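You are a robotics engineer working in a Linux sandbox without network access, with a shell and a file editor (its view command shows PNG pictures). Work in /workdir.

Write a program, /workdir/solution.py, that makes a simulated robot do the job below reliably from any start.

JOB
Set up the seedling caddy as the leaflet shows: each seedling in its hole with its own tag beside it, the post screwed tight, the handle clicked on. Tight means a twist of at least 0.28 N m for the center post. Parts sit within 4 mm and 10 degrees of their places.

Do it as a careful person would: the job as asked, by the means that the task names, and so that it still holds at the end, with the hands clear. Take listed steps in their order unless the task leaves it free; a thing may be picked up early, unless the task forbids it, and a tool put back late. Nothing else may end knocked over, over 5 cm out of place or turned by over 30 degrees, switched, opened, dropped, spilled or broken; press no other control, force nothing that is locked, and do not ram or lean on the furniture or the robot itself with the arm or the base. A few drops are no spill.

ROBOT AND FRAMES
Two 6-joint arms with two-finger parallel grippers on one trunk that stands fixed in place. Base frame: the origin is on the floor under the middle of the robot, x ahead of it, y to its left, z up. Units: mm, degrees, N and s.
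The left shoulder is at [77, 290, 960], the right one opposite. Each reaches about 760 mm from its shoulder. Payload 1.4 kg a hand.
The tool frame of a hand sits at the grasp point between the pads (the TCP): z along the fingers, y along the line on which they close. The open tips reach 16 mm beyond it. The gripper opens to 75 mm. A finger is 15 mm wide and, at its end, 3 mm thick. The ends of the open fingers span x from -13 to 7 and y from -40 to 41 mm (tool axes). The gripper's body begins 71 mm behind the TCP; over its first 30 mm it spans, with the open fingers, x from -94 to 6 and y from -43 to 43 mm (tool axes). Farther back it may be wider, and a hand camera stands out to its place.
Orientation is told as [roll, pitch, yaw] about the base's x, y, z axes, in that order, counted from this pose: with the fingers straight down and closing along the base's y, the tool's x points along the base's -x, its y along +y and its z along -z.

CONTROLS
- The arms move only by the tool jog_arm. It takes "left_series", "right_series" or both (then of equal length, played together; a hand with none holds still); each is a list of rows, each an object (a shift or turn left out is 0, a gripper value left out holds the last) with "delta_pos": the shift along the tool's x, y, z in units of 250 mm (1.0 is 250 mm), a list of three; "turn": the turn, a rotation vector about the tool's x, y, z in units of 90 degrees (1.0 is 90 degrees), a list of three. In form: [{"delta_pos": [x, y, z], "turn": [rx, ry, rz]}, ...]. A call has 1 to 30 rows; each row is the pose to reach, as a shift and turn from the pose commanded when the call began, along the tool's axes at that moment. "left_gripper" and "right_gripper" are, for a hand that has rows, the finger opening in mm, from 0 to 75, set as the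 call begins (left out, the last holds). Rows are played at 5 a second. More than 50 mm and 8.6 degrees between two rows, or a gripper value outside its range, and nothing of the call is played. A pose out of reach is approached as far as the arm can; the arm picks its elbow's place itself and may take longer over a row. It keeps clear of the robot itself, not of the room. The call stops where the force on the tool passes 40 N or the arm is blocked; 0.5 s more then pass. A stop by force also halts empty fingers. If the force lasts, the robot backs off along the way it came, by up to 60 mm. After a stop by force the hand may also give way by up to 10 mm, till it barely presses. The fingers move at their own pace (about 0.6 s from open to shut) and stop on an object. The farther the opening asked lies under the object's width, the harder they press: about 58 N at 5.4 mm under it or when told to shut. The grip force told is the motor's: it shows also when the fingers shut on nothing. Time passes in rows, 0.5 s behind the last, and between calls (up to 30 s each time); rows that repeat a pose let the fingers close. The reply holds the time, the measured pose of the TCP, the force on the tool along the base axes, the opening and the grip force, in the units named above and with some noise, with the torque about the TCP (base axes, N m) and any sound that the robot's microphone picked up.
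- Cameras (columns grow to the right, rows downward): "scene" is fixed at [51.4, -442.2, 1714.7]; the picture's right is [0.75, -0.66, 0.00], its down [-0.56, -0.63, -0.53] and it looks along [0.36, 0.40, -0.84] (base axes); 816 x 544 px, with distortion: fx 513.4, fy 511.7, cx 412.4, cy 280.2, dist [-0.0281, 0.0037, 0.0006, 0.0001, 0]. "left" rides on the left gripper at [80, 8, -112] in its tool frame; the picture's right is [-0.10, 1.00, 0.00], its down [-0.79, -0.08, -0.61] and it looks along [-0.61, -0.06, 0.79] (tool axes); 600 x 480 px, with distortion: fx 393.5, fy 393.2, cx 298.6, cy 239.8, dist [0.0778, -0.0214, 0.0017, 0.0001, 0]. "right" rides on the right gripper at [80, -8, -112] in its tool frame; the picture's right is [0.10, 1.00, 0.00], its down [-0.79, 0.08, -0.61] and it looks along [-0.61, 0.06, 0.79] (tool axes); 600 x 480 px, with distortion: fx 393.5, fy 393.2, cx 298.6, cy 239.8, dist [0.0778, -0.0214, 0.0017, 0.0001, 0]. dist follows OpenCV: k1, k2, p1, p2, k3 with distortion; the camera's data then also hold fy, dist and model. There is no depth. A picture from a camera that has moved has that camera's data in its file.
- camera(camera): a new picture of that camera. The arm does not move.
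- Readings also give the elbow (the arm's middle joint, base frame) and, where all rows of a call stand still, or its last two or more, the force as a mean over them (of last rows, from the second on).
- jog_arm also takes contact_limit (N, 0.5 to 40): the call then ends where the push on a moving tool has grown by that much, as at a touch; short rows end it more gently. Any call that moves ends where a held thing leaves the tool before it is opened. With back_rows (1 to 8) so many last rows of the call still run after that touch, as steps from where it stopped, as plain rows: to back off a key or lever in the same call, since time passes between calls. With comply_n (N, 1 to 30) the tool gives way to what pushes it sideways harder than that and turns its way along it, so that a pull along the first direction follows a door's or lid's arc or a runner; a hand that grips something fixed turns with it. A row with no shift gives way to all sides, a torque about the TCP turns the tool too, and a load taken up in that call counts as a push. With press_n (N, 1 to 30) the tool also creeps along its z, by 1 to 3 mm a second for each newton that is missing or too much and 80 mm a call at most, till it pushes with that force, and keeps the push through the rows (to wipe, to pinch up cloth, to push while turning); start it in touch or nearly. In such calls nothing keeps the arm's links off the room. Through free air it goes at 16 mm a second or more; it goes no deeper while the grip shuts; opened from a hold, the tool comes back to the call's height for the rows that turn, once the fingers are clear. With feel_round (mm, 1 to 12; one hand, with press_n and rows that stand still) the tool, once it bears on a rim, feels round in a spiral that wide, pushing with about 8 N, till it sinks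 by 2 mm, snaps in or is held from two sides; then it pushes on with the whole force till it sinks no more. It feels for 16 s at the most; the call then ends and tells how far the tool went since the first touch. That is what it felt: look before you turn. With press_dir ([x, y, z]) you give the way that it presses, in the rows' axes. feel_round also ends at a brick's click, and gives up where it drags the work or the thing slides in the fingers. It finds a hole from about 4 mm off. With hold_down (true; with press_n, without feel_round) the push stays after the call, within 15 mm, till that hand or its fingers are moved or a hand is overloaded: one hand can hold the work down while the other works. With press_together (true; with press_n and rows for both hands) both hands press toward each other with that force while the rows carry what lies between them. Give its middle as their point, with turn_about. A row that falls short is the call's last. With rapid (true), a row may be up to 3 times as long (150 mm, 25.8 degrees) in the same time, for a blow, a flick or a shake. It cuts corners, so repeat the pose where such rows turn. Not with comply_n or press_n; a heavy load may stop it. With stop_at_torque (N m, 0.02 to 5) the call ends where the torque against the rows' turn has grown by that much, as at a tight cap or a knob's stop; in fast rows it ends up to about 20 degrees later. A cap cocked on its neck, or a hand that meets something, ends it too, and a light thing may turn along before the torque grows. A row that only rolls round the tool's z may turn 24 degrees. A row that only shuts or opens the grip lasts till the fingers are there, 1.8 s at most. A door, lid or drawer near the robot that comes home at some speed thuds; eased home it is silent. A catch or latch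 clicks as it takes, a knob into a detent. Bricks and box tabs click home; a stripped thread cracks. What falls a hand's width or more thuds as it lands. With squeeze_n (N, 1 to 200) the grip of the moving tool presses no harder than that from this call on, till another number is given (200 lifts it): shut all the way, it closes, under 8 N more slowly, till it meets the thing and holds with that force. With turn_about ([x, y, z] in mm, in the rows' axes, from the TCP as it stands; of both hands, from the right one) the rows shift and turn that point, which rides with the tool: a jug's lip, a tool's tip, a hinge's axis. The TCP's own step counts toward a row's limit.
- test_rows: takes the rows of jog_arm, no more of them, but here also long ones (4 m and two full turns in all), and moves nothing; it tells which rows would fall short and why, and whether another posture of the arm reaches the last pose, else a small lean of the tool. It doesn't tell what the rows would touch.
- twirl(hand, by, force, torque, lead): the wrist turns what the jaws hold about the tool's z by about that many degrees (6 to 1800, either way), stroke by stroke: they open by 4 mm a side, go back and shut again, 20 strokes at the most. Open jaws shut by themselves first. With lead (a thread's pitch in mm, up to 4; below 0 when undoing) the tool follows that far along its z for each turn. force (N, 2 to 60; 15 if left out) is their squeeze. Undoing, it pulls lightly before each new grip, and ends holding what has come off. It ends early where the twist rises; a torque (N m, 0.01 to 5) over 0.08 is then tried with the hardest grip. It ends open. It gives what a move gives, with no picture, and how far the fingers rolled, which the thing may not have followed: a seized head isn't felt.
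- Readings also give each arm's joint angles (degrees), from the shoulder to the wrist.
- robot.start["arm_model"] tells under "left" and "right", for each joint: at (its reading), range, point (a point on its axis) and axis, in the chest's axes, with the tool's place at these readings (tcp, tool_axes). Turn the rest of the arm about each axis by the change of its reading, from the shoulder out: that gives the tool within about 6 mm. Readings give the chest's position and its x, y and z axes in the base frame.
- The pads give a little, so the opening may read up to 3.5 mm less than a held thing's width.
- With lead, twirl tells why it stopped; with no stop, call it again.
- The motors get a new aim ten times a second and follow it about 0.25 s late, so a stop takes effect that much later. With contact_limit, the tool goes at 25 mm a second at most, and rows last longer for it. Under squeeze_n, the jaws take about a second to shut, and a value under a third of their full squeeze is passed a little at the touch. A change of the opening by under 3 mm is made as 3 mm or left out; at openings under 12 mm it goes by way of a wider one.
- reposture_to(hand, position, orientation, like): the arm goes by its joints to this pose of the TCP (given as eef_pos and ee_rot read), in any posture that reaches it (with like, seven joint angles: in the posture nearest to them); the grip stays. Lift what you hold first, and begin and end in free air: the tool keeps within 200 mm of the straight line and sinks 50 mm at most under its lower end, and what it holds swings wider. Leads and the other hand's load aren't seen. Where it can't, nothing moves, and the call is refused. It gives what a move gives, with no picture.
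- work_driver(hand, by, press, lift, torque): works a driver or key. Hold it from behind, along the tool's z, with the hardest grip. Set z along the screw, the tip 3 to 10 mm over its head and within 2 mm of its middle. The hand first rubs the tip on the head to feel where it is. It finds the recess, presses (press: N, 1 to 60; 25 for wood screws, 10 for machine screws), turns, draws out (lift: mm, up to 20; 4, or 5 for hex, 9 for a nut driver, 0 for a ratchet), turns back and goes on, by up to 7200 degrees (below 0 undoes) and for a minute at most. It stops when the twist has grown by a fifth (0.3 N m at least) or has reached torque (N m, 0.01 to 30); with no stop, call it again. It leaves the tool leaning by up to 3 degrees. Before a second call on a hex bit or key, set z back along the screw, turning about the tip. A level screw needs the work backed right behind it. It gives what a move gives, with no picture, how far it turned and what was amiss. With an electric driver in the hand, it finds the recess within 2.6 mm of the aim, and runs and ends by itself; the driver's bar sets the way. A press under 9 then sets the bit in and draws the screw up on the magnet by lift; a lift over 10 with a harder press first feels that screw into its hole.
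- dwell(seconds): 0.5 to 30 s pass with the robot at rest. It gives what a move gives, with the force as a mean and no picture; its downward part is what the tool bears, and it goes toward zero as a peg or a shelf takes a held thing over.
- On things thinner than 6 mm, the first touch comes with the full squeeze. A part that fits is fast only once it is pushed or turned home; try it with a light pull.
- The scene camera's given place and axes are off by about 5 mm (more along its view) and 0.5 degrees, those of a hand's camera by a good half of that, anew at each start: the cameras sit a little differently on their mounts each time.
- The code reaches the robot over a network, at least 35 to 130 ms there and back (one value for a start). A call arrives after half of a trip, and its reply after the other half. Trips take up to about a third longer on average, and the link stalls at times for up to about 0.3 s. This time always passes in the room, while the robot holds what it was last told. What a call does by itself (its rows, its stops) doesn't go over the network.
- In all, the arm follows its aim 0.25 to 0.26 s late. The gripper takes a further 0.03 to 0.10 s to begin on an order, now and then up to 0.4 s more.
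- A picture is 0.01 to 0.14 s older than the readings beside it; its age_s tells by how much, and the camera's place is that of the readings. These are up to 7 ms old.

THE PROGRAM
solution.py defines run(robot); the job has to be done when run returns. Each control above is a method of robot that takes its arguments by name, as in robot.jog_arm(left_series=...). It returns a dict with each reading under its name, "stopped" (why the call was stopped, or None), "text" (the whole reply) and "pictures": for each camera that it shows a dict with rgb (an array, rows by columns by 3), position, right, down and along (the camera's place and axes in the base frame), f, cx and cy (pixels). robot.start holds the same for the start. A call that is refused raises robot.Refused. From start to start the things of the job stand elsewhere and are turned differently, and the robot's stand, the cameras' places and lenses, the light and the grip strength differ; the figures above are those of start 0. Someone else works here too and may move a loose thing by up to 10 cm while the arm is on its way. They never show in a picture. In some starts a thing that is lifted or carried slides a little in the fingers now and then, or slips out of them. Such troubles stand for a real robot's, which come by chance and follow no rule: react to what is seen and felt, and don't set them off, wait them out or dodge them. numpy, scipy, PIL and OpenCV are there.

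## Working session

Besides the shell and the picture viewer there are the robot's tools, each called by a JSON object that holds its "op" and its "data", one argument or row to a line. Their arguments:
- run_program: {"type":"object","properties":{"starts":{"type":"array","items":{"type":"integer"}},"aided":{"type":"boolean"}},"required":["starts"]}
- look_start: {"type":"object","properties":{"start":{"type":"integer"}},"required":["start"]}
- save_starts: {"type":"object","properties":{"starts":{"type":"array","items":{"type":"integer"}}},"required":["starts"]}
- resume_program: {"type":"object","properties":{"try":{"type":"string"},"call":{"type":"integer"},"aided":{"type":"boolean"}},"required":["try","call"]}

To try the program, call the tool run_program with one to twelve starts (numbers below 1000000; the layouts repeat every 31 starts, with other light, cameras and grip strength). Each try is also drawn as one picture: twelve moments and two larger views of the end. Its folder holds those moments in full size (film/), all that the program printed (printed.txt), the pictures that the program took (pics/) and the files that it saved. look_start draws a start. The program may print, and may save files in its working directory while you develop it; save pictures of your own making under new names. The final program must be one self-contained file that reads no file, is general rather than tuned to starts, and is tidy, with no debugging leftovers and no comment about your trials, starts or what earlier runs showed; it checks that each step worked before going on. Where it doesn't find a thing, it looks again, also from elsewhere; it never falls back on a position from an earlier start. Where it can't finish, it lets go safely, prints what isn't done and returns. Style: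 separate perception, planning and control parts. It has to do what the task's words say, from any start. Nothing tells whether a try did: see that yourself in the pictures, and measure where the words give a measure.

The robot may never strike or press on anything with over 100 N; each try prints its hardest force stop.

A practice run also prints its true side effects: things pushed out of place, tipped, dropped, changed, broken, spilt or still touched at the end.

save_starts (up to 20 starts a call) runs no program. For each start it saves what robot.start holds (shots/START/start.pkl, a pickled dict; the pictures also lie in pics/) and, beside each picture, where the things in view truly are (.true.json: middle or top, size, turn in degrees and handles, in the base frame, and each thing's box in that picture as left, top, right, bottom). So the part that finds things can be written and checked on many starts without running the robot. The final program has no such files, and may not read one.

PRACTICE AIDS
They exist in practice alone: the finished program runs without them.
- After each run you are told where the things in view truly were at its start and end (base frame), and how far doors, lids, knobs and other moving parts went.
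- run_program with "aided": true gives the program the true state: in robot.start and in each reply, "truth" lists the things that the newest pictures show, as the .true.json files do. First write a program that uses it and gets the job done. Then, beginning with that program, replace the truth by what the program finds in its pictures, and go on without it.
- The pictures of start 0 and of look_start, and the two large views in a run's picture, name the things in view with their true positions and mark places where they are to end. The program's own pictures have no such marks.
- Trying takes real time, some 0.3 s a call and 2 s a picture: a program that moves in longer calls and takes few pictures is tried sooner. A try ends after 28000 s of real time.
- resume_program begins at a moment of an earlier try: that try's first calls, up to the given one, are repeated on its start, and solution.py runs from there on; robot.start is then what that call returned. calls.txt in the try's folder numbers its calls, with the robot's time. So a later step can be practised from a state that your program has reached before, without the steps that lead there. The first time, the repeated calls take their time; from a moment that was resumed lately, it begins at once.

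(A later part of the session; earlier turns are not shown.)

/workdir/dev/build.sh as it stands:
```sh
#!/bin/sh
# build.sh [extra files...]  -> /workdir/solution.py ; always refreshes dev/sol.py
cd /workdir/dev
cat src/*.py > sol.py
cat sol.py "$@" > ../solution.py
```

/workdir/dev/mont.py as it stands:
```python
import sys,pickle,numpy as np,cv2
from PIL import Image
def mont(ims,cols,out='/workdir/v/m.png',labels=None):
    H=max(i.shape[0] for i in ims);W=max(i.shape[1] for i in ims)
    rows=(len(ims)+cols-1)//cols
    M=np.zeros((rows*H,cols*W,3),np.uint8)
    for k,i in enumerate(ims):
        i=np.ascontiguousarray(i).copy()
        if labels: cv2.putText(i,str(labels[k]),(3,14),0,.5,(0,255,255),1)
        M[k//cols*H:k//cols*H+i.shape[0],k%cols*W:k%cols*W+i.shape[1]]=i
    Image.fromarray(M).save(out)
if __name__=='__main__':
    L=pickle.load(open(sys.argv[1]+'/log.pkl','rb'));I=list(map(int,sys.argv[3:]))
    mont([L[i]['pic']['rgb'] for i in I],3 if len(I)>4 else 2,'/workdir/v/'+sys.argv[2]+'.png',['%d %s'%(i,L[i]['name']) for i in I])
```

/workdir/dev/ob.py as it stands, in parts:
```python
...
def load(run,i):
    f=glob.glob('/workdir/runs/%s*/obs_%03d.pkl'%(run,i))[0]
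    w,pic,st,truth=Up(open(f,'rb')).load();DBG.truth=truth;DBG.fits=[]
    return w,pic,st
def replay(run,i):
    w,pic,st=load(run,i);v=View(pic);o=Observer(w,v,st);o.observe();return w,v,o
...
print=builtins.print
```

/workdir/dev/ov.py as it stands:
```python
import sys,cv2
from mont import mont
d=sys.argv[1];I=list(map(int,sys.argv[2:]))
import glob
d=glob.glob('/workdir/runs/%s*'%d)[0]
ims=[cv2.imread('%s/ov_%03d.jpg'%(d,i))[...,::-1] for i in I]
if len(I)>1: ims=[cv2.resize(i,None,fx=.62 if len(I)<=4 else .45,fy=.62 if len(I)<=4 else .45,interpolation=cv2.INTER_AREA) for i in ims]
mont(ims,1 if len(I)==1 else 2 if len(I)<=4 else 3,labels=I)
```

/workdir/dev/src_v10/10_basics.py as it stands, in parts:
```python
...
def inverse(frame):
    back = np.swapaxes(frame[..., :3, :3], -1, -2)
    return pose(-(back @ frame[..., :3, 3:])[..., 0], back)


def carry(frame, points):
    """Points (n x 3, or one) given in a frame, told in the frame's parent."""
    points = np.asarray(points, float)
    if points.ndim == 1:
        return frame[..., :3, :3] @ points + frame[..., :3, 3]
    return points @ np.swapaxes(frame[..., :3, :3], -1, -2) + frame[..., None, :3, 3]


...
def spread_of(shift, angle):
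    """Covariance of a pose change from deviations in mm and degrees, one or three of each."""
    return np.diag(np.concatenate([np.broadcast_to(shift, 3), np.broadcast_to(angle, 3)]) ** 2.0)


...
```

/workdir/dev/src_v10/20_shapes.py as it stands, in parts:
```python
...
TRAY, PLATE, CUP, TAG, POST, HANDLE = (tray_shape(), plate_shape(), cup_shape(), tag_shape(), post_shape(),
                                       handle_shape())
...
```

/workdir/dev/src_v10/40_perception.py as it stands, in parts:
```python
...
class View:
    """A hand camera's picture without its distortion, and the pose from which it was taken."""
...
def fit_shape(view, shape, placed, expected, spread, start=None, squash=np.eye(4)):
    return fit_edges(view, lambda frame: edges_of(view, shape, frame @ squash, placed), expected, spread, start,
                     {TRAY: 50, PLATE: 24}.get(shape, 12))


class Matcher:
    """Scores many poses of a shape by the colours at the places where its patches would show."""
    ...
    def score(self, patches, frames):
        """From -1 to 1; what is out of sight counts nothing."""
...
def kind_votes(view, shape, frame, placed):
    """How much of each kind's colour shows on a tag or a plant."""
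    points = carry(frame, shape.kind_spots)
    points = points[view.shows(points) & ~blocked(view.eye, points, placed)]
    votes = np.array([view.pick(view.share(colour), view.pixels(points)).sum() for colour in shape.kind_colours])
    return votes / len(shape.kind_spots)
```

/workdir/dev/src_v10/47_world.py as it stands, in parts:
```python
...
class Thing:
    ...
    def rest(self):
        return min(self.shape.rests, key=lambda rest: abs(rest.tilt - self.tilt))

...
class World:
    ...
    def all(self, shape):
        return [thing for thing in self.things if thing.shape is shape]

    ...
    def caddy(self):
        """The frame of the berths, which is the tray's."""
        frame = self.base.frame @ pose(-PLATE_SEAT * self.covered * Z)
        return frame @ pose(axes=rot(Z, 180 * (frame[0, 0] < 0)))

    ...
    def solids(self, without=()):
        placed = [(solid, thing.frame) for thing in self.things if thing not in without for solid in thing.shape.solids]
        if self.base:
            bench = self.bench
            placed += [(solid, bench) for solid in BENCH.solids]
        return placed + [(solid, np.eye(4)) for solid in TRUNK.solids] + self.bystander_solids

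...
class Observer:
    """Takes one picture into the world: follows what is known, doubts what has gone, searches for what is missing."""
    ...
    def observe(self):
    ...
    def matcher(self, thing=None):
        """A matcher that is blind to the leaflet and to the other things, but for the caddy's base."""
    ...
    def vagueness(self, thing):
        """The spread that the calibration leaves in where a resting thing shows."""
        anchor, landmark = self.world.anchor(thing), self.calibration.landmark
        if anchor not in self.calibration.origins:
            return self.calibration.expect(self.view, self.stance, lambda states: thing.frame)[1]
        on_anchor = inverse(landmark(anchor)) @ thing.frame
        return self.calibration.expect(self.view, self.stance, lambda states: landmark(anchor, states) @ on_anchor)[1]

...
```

```bash
cd /workdir/dev && python3 ov.py 054 41 42 45 51 && echo ok
```

```text
ok
```

View /workdir/v/m.png

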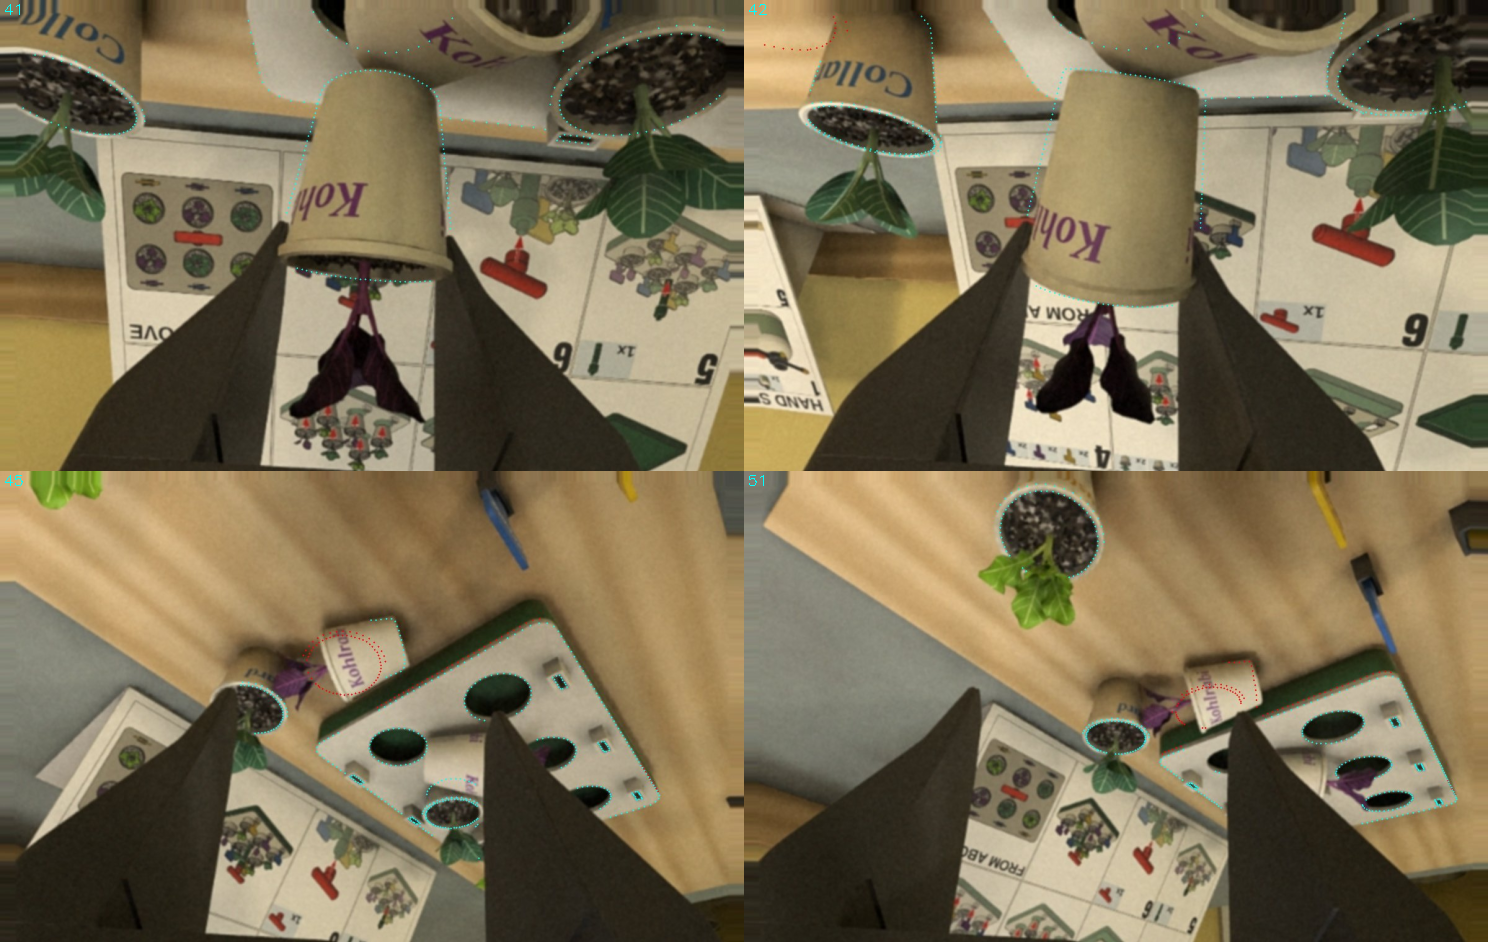

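```bash
cd /workdir/dev && sed -n '/^class Matcher/,/^def kind_votes/p' src/40_perception* | head -120; grep -n "CUP = \|def cup\|Rest(" -A0 src/20_shapes*
```

```text
class Matcher:
    """Scores many poses of a shape by the colours at the places where its patches would show."""

    def __init__(self, view, explained=()):
        self.view, self.maps = view, {}
        self.open = view.free & ~view.covered(explained, 2)

    def votes(self, colour, points):
        if colour not in self.maps:
            self.maps[colour] = cv2.blur((2 * self.view.share(colour) - 1) * self.open, (3, 3))
        return self.view.pick(self.maps[colour], self.view.pixels(points))

    def score(self, patches, frames):
        """From -1 to 1; what is out of sight counts nothing."""
        total, weight = 0.0, 0.0
        for patch in patches:
            points = carry(frames, patch.spots[:, :3])
            normals = patch.spots[:, 3:] @ np.swapaxes(frames[:, :3, :3], 1, 2)
            facing = np.sum(normals * unit(self.view.eye - frames[:, None, :3, 3]), -1)
            areas = np.maximum(facing, 0) + ~patch.spots[:, 3:].any(1)
            parts = [(patch.sign, points, areas)]
            if patch.rimmed:
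                margin = 0.018 * length(self.view.eye - frames[:, None, :3, 3])[..., None]
                parts.append((-1, points + margin * normals, np.maximum(0.35 - np.abs(facing), 0)))
            for sign, places, shares in parts:
                mean = np.sum(self.votes(patch.colour, places) * shares, 1) / np.maximum(shares.sum(1), 0.5)
                total, weight = total + sign * patch.weight * mean, weight + patch.weight
        return total / weight

    def climb(self, patches, frame, spread, rounds=6):
        """The best pose near a first guess, and its score."""
        random, root = np.random.default_rng(1), np.linalg.cholesky(spread)
        for scale in np.geomspace(1, 0.15, rounds):
            changes = np.vstack([np.zeros(6), scale * random.normal(size=(90, 6)) @ root.T])
            scores = self.score(patches, nudged(frame, changes))
            frame = nudged(frame, changes[np.argsort(-scores)[:5]].mean(0))
        return frame, self.score(patches, frame[None])[0]

    def search(self, shape, rest, places, count):
        """The best poses of a shape that rests on one of the places, well apart from each other."""
        round_from_above = rest.tilt == 0 and shape.period == 0
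        yaws = np.zeros(1) if round_from_above else np.arange(0, 360 if rest.tilt else shape.period, 12.0)
        poses = shape.resting(rest.tilt, yaws)
        keys = carry(poses, np.array(rest.key, float))
        places = places[self.votes(rest.key_colour, places + keys[0, 2] * Z) > 0.2]
        if not len(places):
            return []
        poses[:, :2, 3] -= keys[:, :2]
        frames = (pose(places)[:, None] @ poses).reshape(-1, 4, 4)
        sparse = [replace(patch, spots=patch.spots[::max(1, len(patch.spots) // 60)]) for patch in rest.patches]
        scores = np.concatenate([self.score(sparse, frames[i:i + 2000]) for i in range(0, len(frames), 2000)])
        found, middles = [], carry(frames, shape.centre)
        while len(found) < count and scores.max() > 0.12:
            best = scores.argmax()
            found.append(self.climb(rest.patches, frames[best], spread_of((4, 4, 2), (2, 2, 7))))
            same_way = frames[:, :3, 2] @ frames[best, :3, 2] > 0
            scores[same_way & (length(middles - middles[best]) < 0.7 * shape.radius)] = -1
        return found


def kind_votes(view, shape, frame, placed):
196:    rest = Rest(0, patches, (0, 0, 20), "green", spread_of((40, 40, 0.3), (0.05, 0.05, 8)))
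--
219:    rest = Rest(0, patches, (0, 0, 0), "any", spread_of((20, 20, 3), (3, 3, 8)))
--
225:def cup_shape():
--
236:    rests = [Rest(0, standing, (0, 0, 45), "soil", spread_of((8, 8, 0.5), 0.7)),
237:             Rest(80, lying, (0, 0, 74), "leaf", ASKEW)]
--
250:    rests = [Rest(tilt, [painted([head, stem], 3.5)], (0, 0, 45), "tag", spread, steady=False) for tilt in (0, 90)]
--
267:    rests = [Rest(tilt, [painted(solids, 6)], (0, 0, 50), "green", ASKEW, tilt > 0) for tilt in (87, 0)]
--
278:    rests = [Rest(tilt, [painted([bar, socket], 5)], (0, 0, 28), "red", ASKEW, tilt > 0) for tilt in (104, 0)]
```

```bash
cd /workdir/dev && ./build.sh && cat > t74.py <<'EOF'
from ob import *
import sys
run=sys.argv[1]
for i in map(int,sys.argv[2:]):
    w,pic,st=load(run,i);v=View(pic);o=Observer(w,v,st)
    oc=Observer.consider
    def consider(self,thing,start):
        world,shape=self.world,thing.shape
        doubted=[other for other in world.all(shape) if other.doubted and not other.held]
        spread=thing.spread+self.vagueness(thing)
        fit=fit_shape(self.view,shape,world.solids(doubted),thing.frame,spread,start)
        votes=kind_votes(self.view,shape,fit.frame,[])
        print('   consider',shape.name,np.round(carry(inverse(world.caddy),thing.middle)),'tilt',round(thing.tilt),'q %.2f agreed %d'%(fit.quality,fit.agreed),np.round(votes,2))
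        return oc(self,thing,start)
    Observer.consider=consider
    os_=Matcher.search
    def search(self,shape,rest,places,n):
        r=list(os_(self,shape,rest,places,n))
        print('  search',shape.name,rest.tilt,[(np.round(carry(inverse(w.caddy),carry(f,shape.centre))).astype(int).tolist(),round(float(s),2)) for f,s in r][:4])
        return r
    Matcher.search=search
    print('pic',i,[(t.name,np.round(carry(inverse(w.caddy),t.middle)).astype(int).tolist(),round(t.tilt)) for t in w.things if t.doubted])
    o.observe()
    Observer.consider=oc;Matcher.search=os_
EOF
python3 t74.py 054 44 45 46 51 67 69 2>&1 | cut -c1-260
```

```text
pic 44 [('kohlrabi seedling', [14, -175, 19], 3)]
  search seedling 0 [([-31, -40, 53], 0.25), ([-43, -273, 25], 0.31), ([-64, -113, 53], 0.28)]
   consider seedling [ -43. -273.   24.] tilt 0 q 0.36 agreed 28 [0. 0. 0.]
  search seedling 80 [([3, -104, 24], 0.63), ([-72, -122, 51], 0.46), ([-54, -129, 27], 0.45), ([-19, -69, 52], 0.41)]
   consider seedling [   3. -104.   51.] tilt 80 q 0.28 agreed 23 [0.   0.72 0.  ]
   consider seedling [ -72. -122.   52.] tilt 80 q 0.11 agreed 12 [0.   0.65 0.  ]
   consider seedling [ -54. -129.   22.] tilt 80 q 0.07 agreed 6 [0.   0.89 0.  ]
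   consider seedling [-19. -69.  51.] tilt 80 q 0.21 agreed 23 [0.   0.89 0.  ]
   consider seedling [-36. -36.  51.] tilt 80 q 0.29 agreed 35 [0.01 0.64 0.  ]
   consider seedling [-34. -31.  51.] tilt 80 q 0.37 agreed 25 [0.  0.9 0. ]
   consider seedling [-65. -30.  51.] tilt 80 q 0.43 agreed 27 [0.   0.73 0.  ]
   consider seedling [  4. -78.  51.] tilt 80 q 0.15 agreed 14 [0.   0.67 0.  ]
   consider seedling [-13. -95.  51.] tilt 80 q 0.26 agreed 25 [0.02 0.87 0.  ]
pic 45 [('kohlrabi seedling', [15, -175, 19], 3)]
  search seedling 0 [([-60, -125, 51], 0.4), ([-58, -56, 51], 0.34), ([-58, 7, 52], 0.28), ([-44, -86, 27], 0.16)]
   consider seedling [ -60. -125.   24.] tilt 0 q 0.43 agreed 29 [0. 0. 0.]
   consider seedling [-58. -56.  54.] tilt 0 q 0.57 agreed 20 [0. 0. 0.]
  search seedling 80 [([-10, -97, 24], 0.68), ([2, -95, 20], 0.76), ([-81, -67, 51], 0.61), ([90, -92, 24], 0.64)]
   consider seedling [-10. -97.  51.] tilt 80 q 0.38 agreed 15 [0.   0.22 0.  ]
   consider seedling [  2. -95.  51.] tilt 80 q 0.47 agreed 16 [0.   0.49 0.  ]
   consider seedling [-81. -67.  51.] tilt 80 q 0.27 agreed 24 [0.   0.22 0.  ]
   consider seedling [ 90. -92.  51.] tilt 80 q 0.32 agreed 26 [0.   0.61 0.  ]
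   consider seedling [ -20. -120.   51.] tilt 80 q 0.44 agreed 19 [0.   0.43 0.  ]
   consider seedling [-77. -37.  51.] tilt 80 q 0.30 agreed 19 [0.   0.66 0.  ]
   consider seedling [  69. -114.   51.] tilt 80 q 0.26 agreed 24 [0.01 0.56 0.  ]
   consider seedling [-83.   1.  51.] tilt 80 q 0.26 agreed 22 [0.   0.11 0.  ]
   consider seedling [-89.  44.  51.] tilt 80 q 0.14 agreed 5 [0.   0.02 0.  ]
pic 46 [('kohlrabi seedling', [15, -175, 19], 3)]
  search seedling 0 [([-140, -336, 23], 0.2)]
  search seedling 80 [([79, -37, 25], 0.7), ([-85, -105, 25], 0.65), ([89, -101, 24], 0.61), ([86, -106, 53], 0.63)]
   consider seedling [ 79. -37.  51.] tilt 80 q 0.31 agreed 32 [0.   0.44 0.  ]
   consider seedling [ -85. -105.   51.] tilt 80 q 0.29 agreed 14 [0.   0.81 0.  ]
   consider seedling [  89. -101.   51.] tilt 80 q 0.20 agreed 25 [0.   0.83 0.  ]
   consider seedling [  86. -106.   51.] tilt 80 q 0.19 agreed 24 [0.   0.83 0.  ]
   consider seedling [ -85. -106.   51.] tilt 80 q 0.24 agreed 28 [0.   0.89 0.  ]
   consider seedling [  -8. -104.   51.] tilt 80 q 0.30 agreed 14 [0.   0.46 0.  ]
   consider seedling [ 69. -44.  51.] tilt 80 q 0.24 agreed 25 [0.03 0.36 0.  ]
   consider seedling [-81. -46.  51.] tilt 80 q 0.24 agreed 13 [0.   0.89 0.  ]
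   consider seedling [   3. -104.   51.] tilt 80 q 0.56 agreed 22 [0.   0.83 0.  ]
pic 51 [('kohlrabi seedling', [15, -175, 19], 3)]
  search seedling 0 [([-57, -24, 52], 0.39), ([-54, -85, 55], 0.39), ([-20, -208, 26], 0.26), ([-102, -227, 20], 0.16)]
   consider seedling [-57. -24.  54.] tilt 0 q 0.24 agreed 29 [0. 0. 0.]
   consider seedling [-54. -85.  54.] tilt 0 q 0.42 agreed 52 [0.   0.   0.28]
  search seedling 80 [([-55, -98, 18], 0.51), ([-91, -69, 53], 0.47), ([-68, -34, 26], 0.61), ([-75, 15, 49], 0.44)]
   consider seedling [-55. -98.  51.] tilt 80 q 0.26 agreed 23 [0.   0.27 0.  ]
   consider seedling [-91. -69.  51.] tilt 80 q 0.14 agreed 7 [0.   0.09 0.33]
   consider seedling [-68. -34.  51.] tilt 80 q 0.28 agreed 8 [0.   0.   0.59]
   consider seedling [-75.  15.  51.] tilt 80 q 0.32 agreed 28 [0.   0.   0.51]
   consider seedling [-79. -34.  51.] tilt 80 q 0.35 agreed 16 [0.   0.   0.27]
   consider seedling [-90.  18.  51.] tilt 80 q 0.16 agreed 14 [0.   0.1  0.13]
   consider seedling [ -80. -190.   21.] tilt 80 q 0.46 agreed 26 [0.04 0.58 0.  ]
   consider seedling [ -74. -167.   21.] tilt 80 q 0.45 agreed 17 [0. 0. 0.]
   consider seedling [-73. -84.  51.] tilt 80 q 0.33 agreed 15 [0.   0.   0.64]
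pic 67 [('kohlrabi seedling', [15, -175, 19], 3)]
  search seedling 0 [([-174, -264, 23], 0.22), ([-181, -340, 22], 0.25), ([-144, -341, 21], 0.2), ([-135, -116, 21], 0.21)]
  search seedling 80 [([-69, 40, 23], 0.77), ([-101, 16, 51], 0.68), ([-76, 25, 27], 0.58), ([-70, 48, 19], 0.61)]
   consider seedling [-69.  40.  51.] tilt 80 q 0.44 agreed 11 [0.   0.36 0.  ]
   consider seedling [-101.   16.   21.] tilt 80 q 0.26 agreed 16 [0.02 0.55 0.  ]
   consider seedling [-76.  25.  51.] tilt 80 q 0.35 agreed 14 [0.   0.32 0.  ]
   consider seedling [-70.  48.  51.] tilt 80 q 0.37 agreed 25 [0.05 0.21 0.  ]
   consider seedling [-94.  -1.  51.] tilt 80 q 0.39 agreed 16 [0.01 0.33 0.  ]
   consider seedling [ -12. -104.   51.] tilt 80 q 0.32 agreed 7 [0. 0. 0.]
   consider seedling [-8. 45. 51.] tilt 80 q 0.06 agreed 3 [0.04 0.57 0.  ]
   consider seedling [-77. -23.  51.] tilt 80 q 0.42 agreed 30 [0.1  0.35 0.  ]
   consider seedling [-96.  76.  51.] tilt 80 q 0.41 agreed 26 [0. 0. 0.]
pic 69 [('kohlrabi seedling', [15, -175, 19], 3)]
  search seedling 0 [([-33, -48, 54], 0.25), ([-92, -12, 56], 0.35), ([-68, -120, 56], 0.26), ([-55, -128, 23], 0.17)]
   consider seedling [-92. -12.  54.] tilt 0 q 0.24 agreed 16 [0.08 0.25 0.11]
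  search seedling 80 [([-88, 36, 49], 0.75), ([-71, 47, 26], 0.79), ([-65, 54, 21], 0.58), ([-52, -42, 21], 0.68)]
   consider seedling [-88.  36.  51.] tilt 80 q 0.50 agreed 28 [0.   0.28 0.  ]
   consider seedling [-71.  47.  51.] tilt 80 q 0.22 agreed 24 [0.   0.83 0.  ]
   consider seedling [-65.  54.  51.] tilt 80 q 0.18 agreed 16 [0.02 0.21 0.  ]
   consider seedling [-52. -42.  51.] tilt 80 q 0.23 agreed 27 [0.   0.14 0.  ]
   consider seedling [-96.  99.  51.] tilt 80 q 0.17 agreed 20 [0.   0.72 0.  ]
   consider seedling [-75. 117.  51.] tilt 80 q 0.15 agreed 16 [0.04 0.68 0.  ]
   consider seedling [  -1. -103.   51.] tilt 80 q 0.31 agreed 27 [0.04 0.63 0.  ]
   consider seedling [-84.  84.  51.] tilt 80 q 0.24 agreed 22 [0.02 0.09 0.  ]
   consider seedling [-82.   9.  51.] tilt 80 q 0.16 agreed 13 [0.   0.36 0.  ]
```

```bash
cd /workdir/dev && sed -n 222,245p src/20_shapes*; sed -n 1,110p src/40_perception* | cut -c1-140
```

```text
    return plate


def cup_shape():
    """Origin: the middle of the bottom."""
    body, lip = Solid(lathe((16.9, 0), (23.9, 44)), "pale"), Solid(lathe((25.5, 44), (25.5, 47)), "pale")
    plant = Solid(lathe((4, 47), (22, 72), (18, 88), count=10), "leaf", soft=True)
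    creases = [crease(ring(22.9, 47, 64), 2.5, hole=True), crease(ring(25.75, 47, 64), 4, facing=1)]
    leaves = np.vstack([ring(1, 56, 2), ring(4, 66, 4), ring(10, 74, 6), ring(12, 81, 6)])
    foliage = Patch("leaf", np.hstack([leaves, 0 * leaves]), 0.5)
    soil = Patch("soil", level(np.vstack([ring(18, 45, 12), ring(10, 45, 6)])))
    standing = [soil, foliage, Patch("soil", level(np.vstack([ring(25, 47, 14), ring(29, 44, 14)])), sign=-1),
                Patch("pale", level(ring(24, 47, 16)), 0.5)]
    lying = [painted([body], 8), foliage, Patch("leaf", body.surface(14), 0.3, sign=-1)]
    rests = [Rest(0, standing, (0, 0, 45), "soil", spread_of((8, 8, 0.5), 0.7)),
             Rest(80, lying, (0, 0, 74), "leaf", ASKEW)]
    grasps = grips(hand_axes(*grid(np.arange(0, 360, 15), np.arange(-10, 121, 5))), 44 * Z, 9)
    return Shape("seedling", [body, lip, plant], rests, {"pale": np.vstack(creases)}, period=0, grasps=grasps,
                 width=50.4, gap=6.0, squeeze=5.0, yields=True, leeway=3.0, pecks_per_look=1, proof=0.2,
                 kind_colours=("lime", "sage", "purple"), kind_spots=leaves)


def tag_shape():
    """Origin: the end of the stem; the face looks along x."""


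# ---------------------------------------------------------------------------------------------------
# Perception: colours give a thing's rough pose, its edges the exact one
# ---------------------------------------------------------------------------------------------------

RAIL_ROW = 368
EDGE_NOISE, COMMON_NOISE = 0.9, 0.7
EDGE_ON = 0.25  # a thin thing that shows less of its face cannot be measured
THINNING = 0.5  # pixels by which blur eats into a dark, vivid thing


def step_up(values, edge, width=0.08):
    return np.clip(0.5 + (values - edge) / (2 * width), 0, 1)


def colour_share(colour, rgb):
    """How much (0 to 1) pixels look like a colour, whatever the light."""
    if colour == "tag":
        return np.maximum.reduce([colour_share(name, rgb) for name in TAG.kind_colours])
    if colour == "leaf":
        return np.maximum.reduce([colour_share(name, rgb) for name in CUP.kind_colours])
    if colour == "vivid":
        return np.maximum.reduce([colour_share(name, rgb) for name in ("tag", "leaf", "red")])
    red, green, blue = np.moveaxis(np.log(np.maximum(rgb, 0) + 6), -1, 0)
    over_red, over_green = green - red, blue - green
    if colour == "green":
        return step_up(over_red, 0.11, 0.06) * step_up(-over_green, 0.05)
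    if colour == "sage":
        return step_up(over_red, 0.11, 0.06) * step_up(-over_green, 0.05) * step_up(over_green, -0.72)
    if colour == "lime":
        return step_up(over_red, -0.02, 0.04) * step_up(-over_green, 0.72)
    if colour == "yellow":
        return step_up(over_red, -0.55) * step_up(-over_red, 0.02, 0.04) * step_up(-over_green, 0.95, 0.15)
    if colour == "blue":
        hue = step_up(over_red + over_green, -0.05, 0.3) * step_up(over_green, -0.25) * step_up(over_red, -0.15)
        return hue * step_up(-red, -5.1)
    if colour == "purple":
        return step_up(-over_red, 0.27) * step_up(over_green, -0.08)
    return step_up(-over_red, 0.72) * step_up(-over_green, -0.1)


def is_edge_of(colour, inner, outer):
    """Whether the colours just inside and just outside suit an edge of a face of this colour."""
    if colour == "pale":
        return (inner[..., 2] > 1.07 * outer[..., 2] + 2) & (colour_share("vivid", inner) < 0.5)
    if colour == "shaded":
        return length(inner - outer) > 0.08 * length(inner) + 3
    if colour == "finger":
        return (outer.sum(-1) > 1.3 * inner.sum(-1)) & (inner.max(-1) < 125)
    if colour == "rim":
        return (inner[..., 1] > 1.07 * outer[..., 1]) & (colour_share("green", inner) > 0.5)
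    if colour == "dusky":
        return is_edge_of("green", inner, outer) | is_edge_of("finger", inner, outer)
    if colour == "steel":
        return is_edge_of("green", outer, inner)
    if colour == "green":
        inside, outside = ((side[..., 1] + 6) / (np.maximum(side[..., 0], 0) + 6) for side in (inner, outer))
        return (inside > 1.02) & (inside > 1.12 * outside) & (outside < 1.15)
    if colour == "red":
        inside, outside = ((side[..., 0] + 6) / (np.maximum(side[..., 1], 0) + 6) for side in (inner, outer))
        return (inside > 1.45) & (inside > 1.25 * outside) & (outside < 1.7)
    inside = colour_share(colour, inner)
    return (inside > 0.45) & (colour_share(colour, outer) < inside - 0.4)


class View:
    """A hand camera's picture without its distortion, and the pose from which it was taken."""

    def __init__(self, picture):
        self.lens = np.array([[picture["f"], 0, picture["cx"]], [0, picture["fy"], picture["cy"]], [0, 0, 1]])
        self.size = np.array(picture["rgb"].shape[1::-1])
        columns, rows = cv2.initUndistortRectifyMap(self.lens, np.array(picture["dist"], float), None, self.lens,
                                                    tuple(self.size), cv2.CV_32FC1)
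        flat = cv2.remap(picture["rgb"].astype(np.float32), columns, rows, cv2.INTER_LANCZOS4,
                         borderMode=cv2.BORDER_REPLICATE)
        self.rgb = cv2.GaussianBlur(flat, (0, 0), 0.7)
        self.free = (columns > 2) & (columns < self.size[0] - 3) & (rows > 2) & (rows < RAIL_ROW)
        self.free[[0, 1, -1]] = self.free[:, [0, 1, -2, -1]] = False
        self.frame = np.eye(4)
        self.shares = {}

    @property
    def eye(self):
        return self.frame[:3, 3]

    def rays(self, points):
        return (points - self.eye) @ (self.frame[:3, :3] @ self.lens.T)

    def pixels(self, points):
        rays = self.rays(points)
        return np.where(rays[..., 2:] > 10, rays[..., :2] / np.maximum(rays[..., 2:], 10), -1e4)

    def pick(self, image, pixels):
        cells = np.clip(pixels + 0.5, 0, self.size - 1).astype(np.int32)
        return image[cells[..., 1], cells[..., 0]]

    def shows(self, points):
        return self.pick(self.free, self.pixels(points))

    def covered(self, point_sets, margin=0):
        """The pixels within the outlines of convex sets of points."""
        mask = np.zeros(self.free.shape, np.uint8)
        for points in point_sets:
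            pixels = self.pixels(points[self.rays(points)[:, 2] > 10])
            if len(pixels) > 2:
                cv2.fillConvexPoly(mask, cv2.convexHull(np.round(pixels * 8).astype(np.int32)), 1, shift=3)
        return cv2.dilate(mask, np.ones((2 * margin + 1,) * 2)) > 0

    def hide_fingers(self, tool, opening):
```

```bash
cd /workdir/dev && sed -n 110,140p src/40_perception* | cut -c1-140; sed -n '/^def fit_shape/,/^class Matcher/p' src/40_perception*; sed -n '/^def painted/,/^$/p' src/20_shapes*; grep -n ASKEW src/* | head -3
```

```text
    def hide_fingers(self, tool, opening):
        self.free &= ~self.covered([carry(tool, corners) for solid in FINGER
                                    for corners in on_both_fingers(solid.corners, opening)], 3)

    def contrast(self):
        """The log of each pixel's blue against that of its surroundings."""
        blue, free = np.log(np.maximum(self.rgb[..., 2], 0) + 10), self.free.astype(np.float32)
        around = cv2.blur(cv2.blur(blue * free, (51, 51)), (51, 51))
        return blue - around / np.maximum(cv2.blur(cv2.blur(free, (51, 51)), (51, 51)), 1e-3)

    def share(self, colour):
        if colour not in self.shares:
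            if colour == "any":
                share = np.ones(self.free.shape)
            elif colour == "pale":
                share = step_up(self.contrast(), 0.02, 0.12) * (1 - self.share("vivid"))
            elif colour == "soil":
                share = step_up(-cv2.medianBlur(self.contrast(), 5), 0.2, 0.12)
                share = np.where(self.share("vivid") > 0.5, 0.4, share)
            else:
                share = colour_share(colour, self.rgb)
            self.shares[colour] = share.astype(np.float32)
        return self.shares[colour]


def blocked(eye, points, placed, beyond=False):
    """Which points lie behind one of the placed solids; with beyond, also those in front of one."""
    hit = np.zeros(len(points), bool)
    ways, distances = unit(points - eye), length(points - eye)
    for solid, frame in placed:
        near = np.flatnonzero(~hit & (length(np.cross(ways, carry(frame, solid.centre) - eye)) < solid.radius))
def fit_shape(view, shape, placed, expected, spread, start=None, squash=np.eye(4)):
    return fit_edges(view, lambda frame: edges_of(view, shape, frame @ squash, placed), expected, spread, start,
                     {TRAY: 50, PLATE: 24}.get(shape, 12))


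class Matcher:
def painted(solids, spacing):
    return Patch(solids[0].colour, np.vstack([solid.surface(spacing) for solid in solids]), rimmed=True)

src/20_shapes.py:19:ASKEW = spread_of((8, 8, 4), 10)
src/20_shapes.py:237:             Rest(80, lying, (0, 0, 74), "leaf", ASKEW)]
src/20_shapes.py:267:    rests = [Rest(tilt, [painted(solids, 6)], (0, 0, 50), "green", ASKEW, tilt > 0) for tilt in (87, 0)]
```

```bash
cd /workdir/dev && sed -n '/^def edges_of/,/^def fit_shape/p' src/40_perception* | head -150
```

```text
def edges_of(view, shape, frame, placed):
    """The edges of a thing that should be in sight: points, their normals in the picture, and their colours."""
    own = [(solid, frame) for solid in shape.solids if not solid.soft]
    to_eye = view.eye - carry(frame, shape.centre)
    in_hand = length(to_eye) < 175
    parts = []
    for colour, creases in shape.creases.items():
        faint = (creases[:, 6] != 0) & in_hand & (shape is CUP)
        parts.append((*creases_of(view, creases[~faint], frame, own), colour))
    from_above = angle_between(to_eye, Z) < 60 and not in_hand
    slim = shape.thin and abs(frame[:3, 0] @ unit(to_eye)) < 0.6
    for solid in shape.solids:
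        shaded = solid.colour == "pale" and frame[2, 2] > 0.6
        if solid.colour and not solid.soft and not (shaded and from_above):
            points, normals = outline_of(view, carry(frame, solid.corners), 2.5 if slim else 4.0)
            alike = [pair for pair in own + placed if pair[0] is not solid and solid.blends_with(pair[0])]
            free = ~blocked(view.eye, points, alike, beyond=True)
            colour = "shaded" if shaded else "dusky" if in_hand and shape is POST else solid.colour
            parts.append((points[free], normals[free], colour))
    points, normals = (np.vstack([part[column] for part in parts]) for column in (0, 1))
    colours = np.repeat([part[2] for part in parts], [len(part[0]) for part in parts])
    pixels = view.pixels(points)
    seen = view.pick(view.free, pixels + normals) & view.pick(view.free, pixels - 2 * normals)
    seen &= (colours != "pale") | (view.pick(view.share("vivid"), pixels - 2 * normals) < 0.5)
    if shape.thin:
        seen &= abs(frame[:3, 0] @ unit(to_eye)) > EDGE_ON
    seen[seen] = ~blocked(view.eye, points[seen], placed)
    return points[seen], normals[seen], colours[seen]


def finger_edges(view, tool, opening):
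    counts = (14, 10, 1, 4, 16)
    runs = [np.linspace(start, end, count + 2)[1:-1] for start, end, count in zip(FINGER_EDGE, FINGER_EDGE[1:], counts)]
    ahead = np.vstack(runs) + 0.01 * np.repeat(np.diff(FINGER_EDGE, axis=0), counts, 0)
    points, ahead = (carry(tool, on_both_fingers(row, opening).reshape(-1, 3)) for row in (np.vstack(runs), ahead))
    normals = perpendicular(view.pixels(ahead) - view.pixels(points)) * np.repeat([-1, 1], sum(counts))[:, None]
    seen = view.shows(points)
    return points[seen], normals[seen], np.full(seen.sum(), "finger")


def nearest_edges(view, pixels, normals, reach, colours):
    """How far along each normal a suitable edge lies, and whether there is one."""
    offsets = np.arange(-np.ceil(reach.max()) - 2.5, np.ceil(reach.max()) + 2.6, 0.5)
    lines = pixels[:, None] + offsets[:, None] * normals[:, None]
    profiles = sum(cv2.remap(view.rgb, (lines + aside * perpendicular(normals)[:, None]).astype(np.float32), None,
                             cv2.INTER_LINEAR, borderMode=cv2.BORDER_REPLICATE) for aside in (-1.2, 0, 1.2)) / 3
    inner, outer, offsets = profiles[:, 3:-5], profiles[:, 5:-3], offsets[5:-5]
    # The cross product of two colours is blind to shadows.
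    by_brightness = np.isin(colours, ("pale", "shaded", "rim", "finger"))[:, None]
    slopes = np.where(by_brightness, length(inner - outer), length(np.cross(inner, outer)) / 25)
    before, here, after = slopes[:, :-2], slopes[:, 1:-1], slopes[:, 2:]
    suitable = (here >= before) & (here > after) & (here > 2.5) & (np.abs(offsets) <= reach[:, None])
    suitable &= view.pick(view.free, lines[:, 5:-5])
    for colour in set(colours):
        peaks = suitable & (colours == colour)[:, None]
        suitable[peaks] = is_edge_of(colour, profiles[:, 1:-9][peaks], profiles[:, 9:-1][peaks])
    merits = suitable * np.sqrt(here) * np.exp(-0.5 * (offsets / (0.8 * reach[:, None] + 0.01)) ** 2)
    best = (np.arange(len(pixels)), merits.argmax(1))
    between = 0.25 * (before - after)[best] / np.minimum((before - 2 * here + after)[best], -1e-6)
    return offsets[best[1]] + np.clip(between, -0.25, 0.25), suitable[best]


@dataclass
class Fit:
    """A pose from edges, what the picture alone tells of it, and how many edge points were in sight and agreed."""
    frame: np.ndarray
    spread: np.ndarray
    information: np.ndarray
    pull: np.ndarray
    seen: int
    agreed: int

    @property
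    def quality(self):
        return self.agreed / max(self.seen, 1)

    @property
    def merit(self):
        return self.agreed * self.quality

    @property
    def holds(self):
        return self.agreed >= 16 and self.quality > 0.6 or self.agreed >= 10 and self.quality > 0.85


def fit_edges(view, edges, expected, spread, start, widest):
    """Moves a pose, within its expected spread, till the edges that `edges` gives for it meet those of the picture."""
    frame, stiffness = expected if start is None else start, np.linalg.inv(spread)
    fit = Fit(expected, spread, np.zeros((6, 6)), np.zeros(6), 0, 0)
    for limit in [*np.geomspace(widest, 2, int(2.5 * np.log(widest))), 2]:
        points, normals, colours = edges(frame)
        if len(points) < 8:
            break
        pixels, arms = view.pixels(points), points - frame[:3, 3]
        slopes = np.column_stack([np.sum((view.pixels(points + 0.1 * way) - pixels) * normals, 1) * 10
                                  for way in (X, Y, Z)])
        slopes = np.hstack([slopes, np.radians(np.cross(arms, slopes))])
        reach = np.clip(3 * np.sqrt(np.einsum("ni,ij,nj->n", slopes, spread, slopes)), 2, limit)
        reach[colours == "rim"] *= limit < 7
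        offsets, found = nearest_edges(view, pixels, normals, reach, colours)
        offsets += THINNING * np.isin(colours, ("tag", "red"))
        drift, move, gaps = change_between(expected, frame), np.zeros(6), offsets
        for scale in (limit / 2, limit / 3, max(limit / 5, 0.6)):
            weights = found / (1 + (gaps / scale) ** 2) / max(EDGE_NOISE, scale / 2) ** 2
            # All edges may lie a little too far in or out together, which must not be taken for nearness.
            shares = weights / (weights.sum() + COMMON_NOISE ** -2)
            weighted = (slopes - shares @ slopes) * weights[:, None]
            information, pull = weighted.T @ slopes, weighted.T @ offsets
            move = np.linalg.solve(information + stiffness, pull - stiffness @ drift)
            gaps = offsets - slopes @ move
            gaps -= np.clip(shares @ gaps, -COMMON_NOISE, COMMON_NOISE)
        frame = nudged(frame, move)
        fit = Fit(frame, np.linalg.inv(information + stiffness), information, pull - information @ move, len(points),
                  int(np.sum(found & (np.abs(gaps) < 1.2))))
    return fit


def fit_shape(view, shape, placed, expected, spread, start=None, squash=np.eye(4)):
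```

```bash
cd /workdir/dev && grep -n "def blends_with" -A6 src/20_shapes* && sed -n '/^def plate_shape/,/return plate/p' src/20_shapes* && cat > t75.py <<'EOF'
from ob import *
import sys
w0,_,_=load('054',104)
cups=[t for t in w0.all(CUP) if t.tilt>60]
for t in cups: print(t.name,np.round(carry(inverse(w0.caddy),t.middle)),t.tilt)
rel=[inverse(w0.caddy)@t.frame for t in cups]
for i in [44,45,46,47,50,51,52,54,55,62,63,65,66,67,68,69,85,86,87,90,101,102,103]:
    w,v,o=replay('054',i)
    out=[]
    for r in rel:
        f=w.caddy@r
        doubted=[x for x in w.all(CUP) if x.doubted or x.tilt>60]
        fit=fit_shape(v,CUP,w.solids(doubted),f,spread_of(3,3))
        for x in doubted: x.doubted=True
        s=o.matcher().score(CUP.rests[1].patches,f[None])[0]
        out.append('score %.2f  %3d/%3d q %.2f'%(s,fit.agreed,fit.seen,fit.quality))
    print(i,' | '.join(out))
EOF
python3 t75.py
```

```text
53:    def blends_with(self, other):
54-        """Whether an outline is lost in front of another solid."""
55-        return other.colour == self.colour or other.colour == "leaf" and self.colour in ("tag", "green")
56-
57-    def surface(self, spacing):
58-        """Evenly strewn points of the surface, each followed by its normal."""
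59-        triangles = self.corners[self.hull.simplices]
def plate_shape():
    """Origin: the middle of the top face."""
    outline = rounded(98, 122, 12.3, 0)
    solids = [Solid(np.vstack([outline, outline - 4 * Z])), Solid(lathe((12.1, 0), (12.1, HUB_TOP), count=16)),
              Solid(box((-93, 93), (-117, 117), (-11, -4)), soft=True)]
    solids += [Solid(box((-4.6, 4.6), (-9.2, 9.2), (0, SOCKET_TOP)) + (*at, 0)) for at in SOCKETS]
    creases = [crease(outline, 5), crease(ring(12.1, HUB_TOP), 3, facing=1)]
    creases += [crease(ring(22.55, 0, 64), 4, hole=True, at=at) for at in LEAFLET]
    creases += [crease(rounded(2.05, 6.55, 0.1, SOCKET_TOP), 2.5, hole=True, at=at) for at in SOCKETS]
    around = np.vstack([ring(31, 0, 10) + (*at, 0) for at in LEAFLET])
    within = np.vstack([ring(15, -2, 7) + (*at, 0) for at in LEAFLET])
    patches = [Patch("pale", level(around)), Patch("pale", level(within), sign=-1),
               Patch("pale", level(crease(rounded(91, 115, 12, 0), 35)[:, :3]), 0.4),
               Patch("pale", level(crease(rounded(106, 130, 12, -4), 35)[:, :3]), 0.4, sign=-1)]
    azimuths, tilts = grid(np.arange(0, 360, 10), np.arange(-10, 46, 5))
    heights = 4 + 7 * np.abs(np.sin(np.radians(tilts))) + 7 * np.cos(np.radians(tilts))
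    grasps = grips(hand_axes(azimuths, tilts), np.outer(heights, Z), 7)
    rest = Rest(0, patches, (0, 0, 0), "any", spread_of((20, 20, 3), (3, 3, 8)))
    plate = Shape("plate", solids, [rest], {"pale": np.vstack(creases)}, grasps=grasps, width=24.2, proof=0.0)
    plate.corners = np.vstack([plate.corners, solids[2].corners])
    return plate
kohlrabi seedling [   8. -160.   20.] 81.38238135281513
kohlrabi seedling [  4. -58.  51.] 78.81889676509958
44 score 0.50   33/ 44 q 0.75 | score -0.19   95/122 q 0.78
45 score 0.47   52/ 55 q 0.95 | score 0.19   30/ 31 q 0.97
46 score 0.77   49/ 56 q 0.88 | score 0.15   18/ 18 q 1.00
47 score 0.60   45/ 65 q 0.69 | score 0.10   25/ 30 q 0.83
50 score 0.62   56/ 62 q 0.90 | score 0.00    0/  0 q 0.00
51 score 0.59   43/ 45 q 0.96 | score 0.04   11/ 15 q 0.73
52 score 0.48   44/ 47 q 0.94 | score -0.01    9/ 13 q 0.69
54 score 0.44   36/ 38 q 0.95 | score -0.01    9/ 13 q 0.69
55 score 0.66   66/ 75 q 0.88 | score 0.00    0/  0 q 0.00
62 score -0.00    0/  0 q 0.00 | score 0.05   53/ 63 q 0.84
63 score 0.45   54/ 56 q 0.96 | score 0.00    0/  0 q 0.00
65 score -0.02   30/ 32 q 0.94 | score 0.13   37/ 38 q 0.97
66 score 0.62   49/ 54 q 0.91 | score 0.27   91/102 q 0.89
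67 score 0.54   29/ 34 q 0.85 | score 0.02    8/ 10 q 0.80
68 score 0.18   15/ 16 q 0.94 | score 0.00   74/ 87 q 0.85
69 score 0.50   35/ 46 q 0.76 | score -0.22   91/106 q 0.86
85 score 0.32   37/ 40 q 0.93 | score 0.00    0/  0 q 0.00
86 score 0.74   73/ 75 q 0.97 | score 0.19   47/ 54 q 0.87
87 score 0.77   49/ 55 q 0.89 | score 0.03    0/  0 q 0.00
90 score 0.33   49/ 51 q 0.96 | score 0.33   80/ 95 q 0.84
101 score 0.54   42/ 55 q 0.76 | score -0.23   61/ 84 q 0.73
102 score 0.58   43/ 51 q 0.84 | score 0.24   89/ 97 q 0.92
103 score 0.29   49/ 52 q 0.94 | score 0.34   57/ 93 q 0.61
```

```bash
cd /workdir/dev && sed -n '/^class Rest/,/^def grips/p' src/20_shapes* | head -90; cat ed.py
```

```text
class Rest:
    """A way to lie on a level support, how the thing looks then, a point by which a search begins, and the leeway."""
    tilt: float
    patches: list
    key: tuple
    key_colour: str
    spread: np.ndarray
    steady: bool = True


def hand_axes(azimuth, tilt, roll=0.0):
    """Fingers down, then leaned so that they point toward the azimuth with the camera low."""
    return rot(Z, azimuth) @ rot(Y, -np.asarray(tilt, float)) @ rot(X, roll) @ FINGERS_DOWN


def grips(axes, centre, depth):
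def sub(f,a,b):
    import glob
    f=glob.glob('/workdir/dev/src/%s*'%f)[0]
    s=open(f).read();assert s.count(a)==1,(f,a,s.count(a));open(f,'w').write(s.replace(a,b))
def between(f,a,b,new):
    import glob
    f=glob.glob('/workdir/dev/src/%s*'%f)[0]
    s=open(f).read();assert s.count(a)==1,(f,a,s.count(a));i=s.index(a);j=s.index(b,i+1) if b else len(s);open(f,'w').write(s[:i]+new+s[j:])
```

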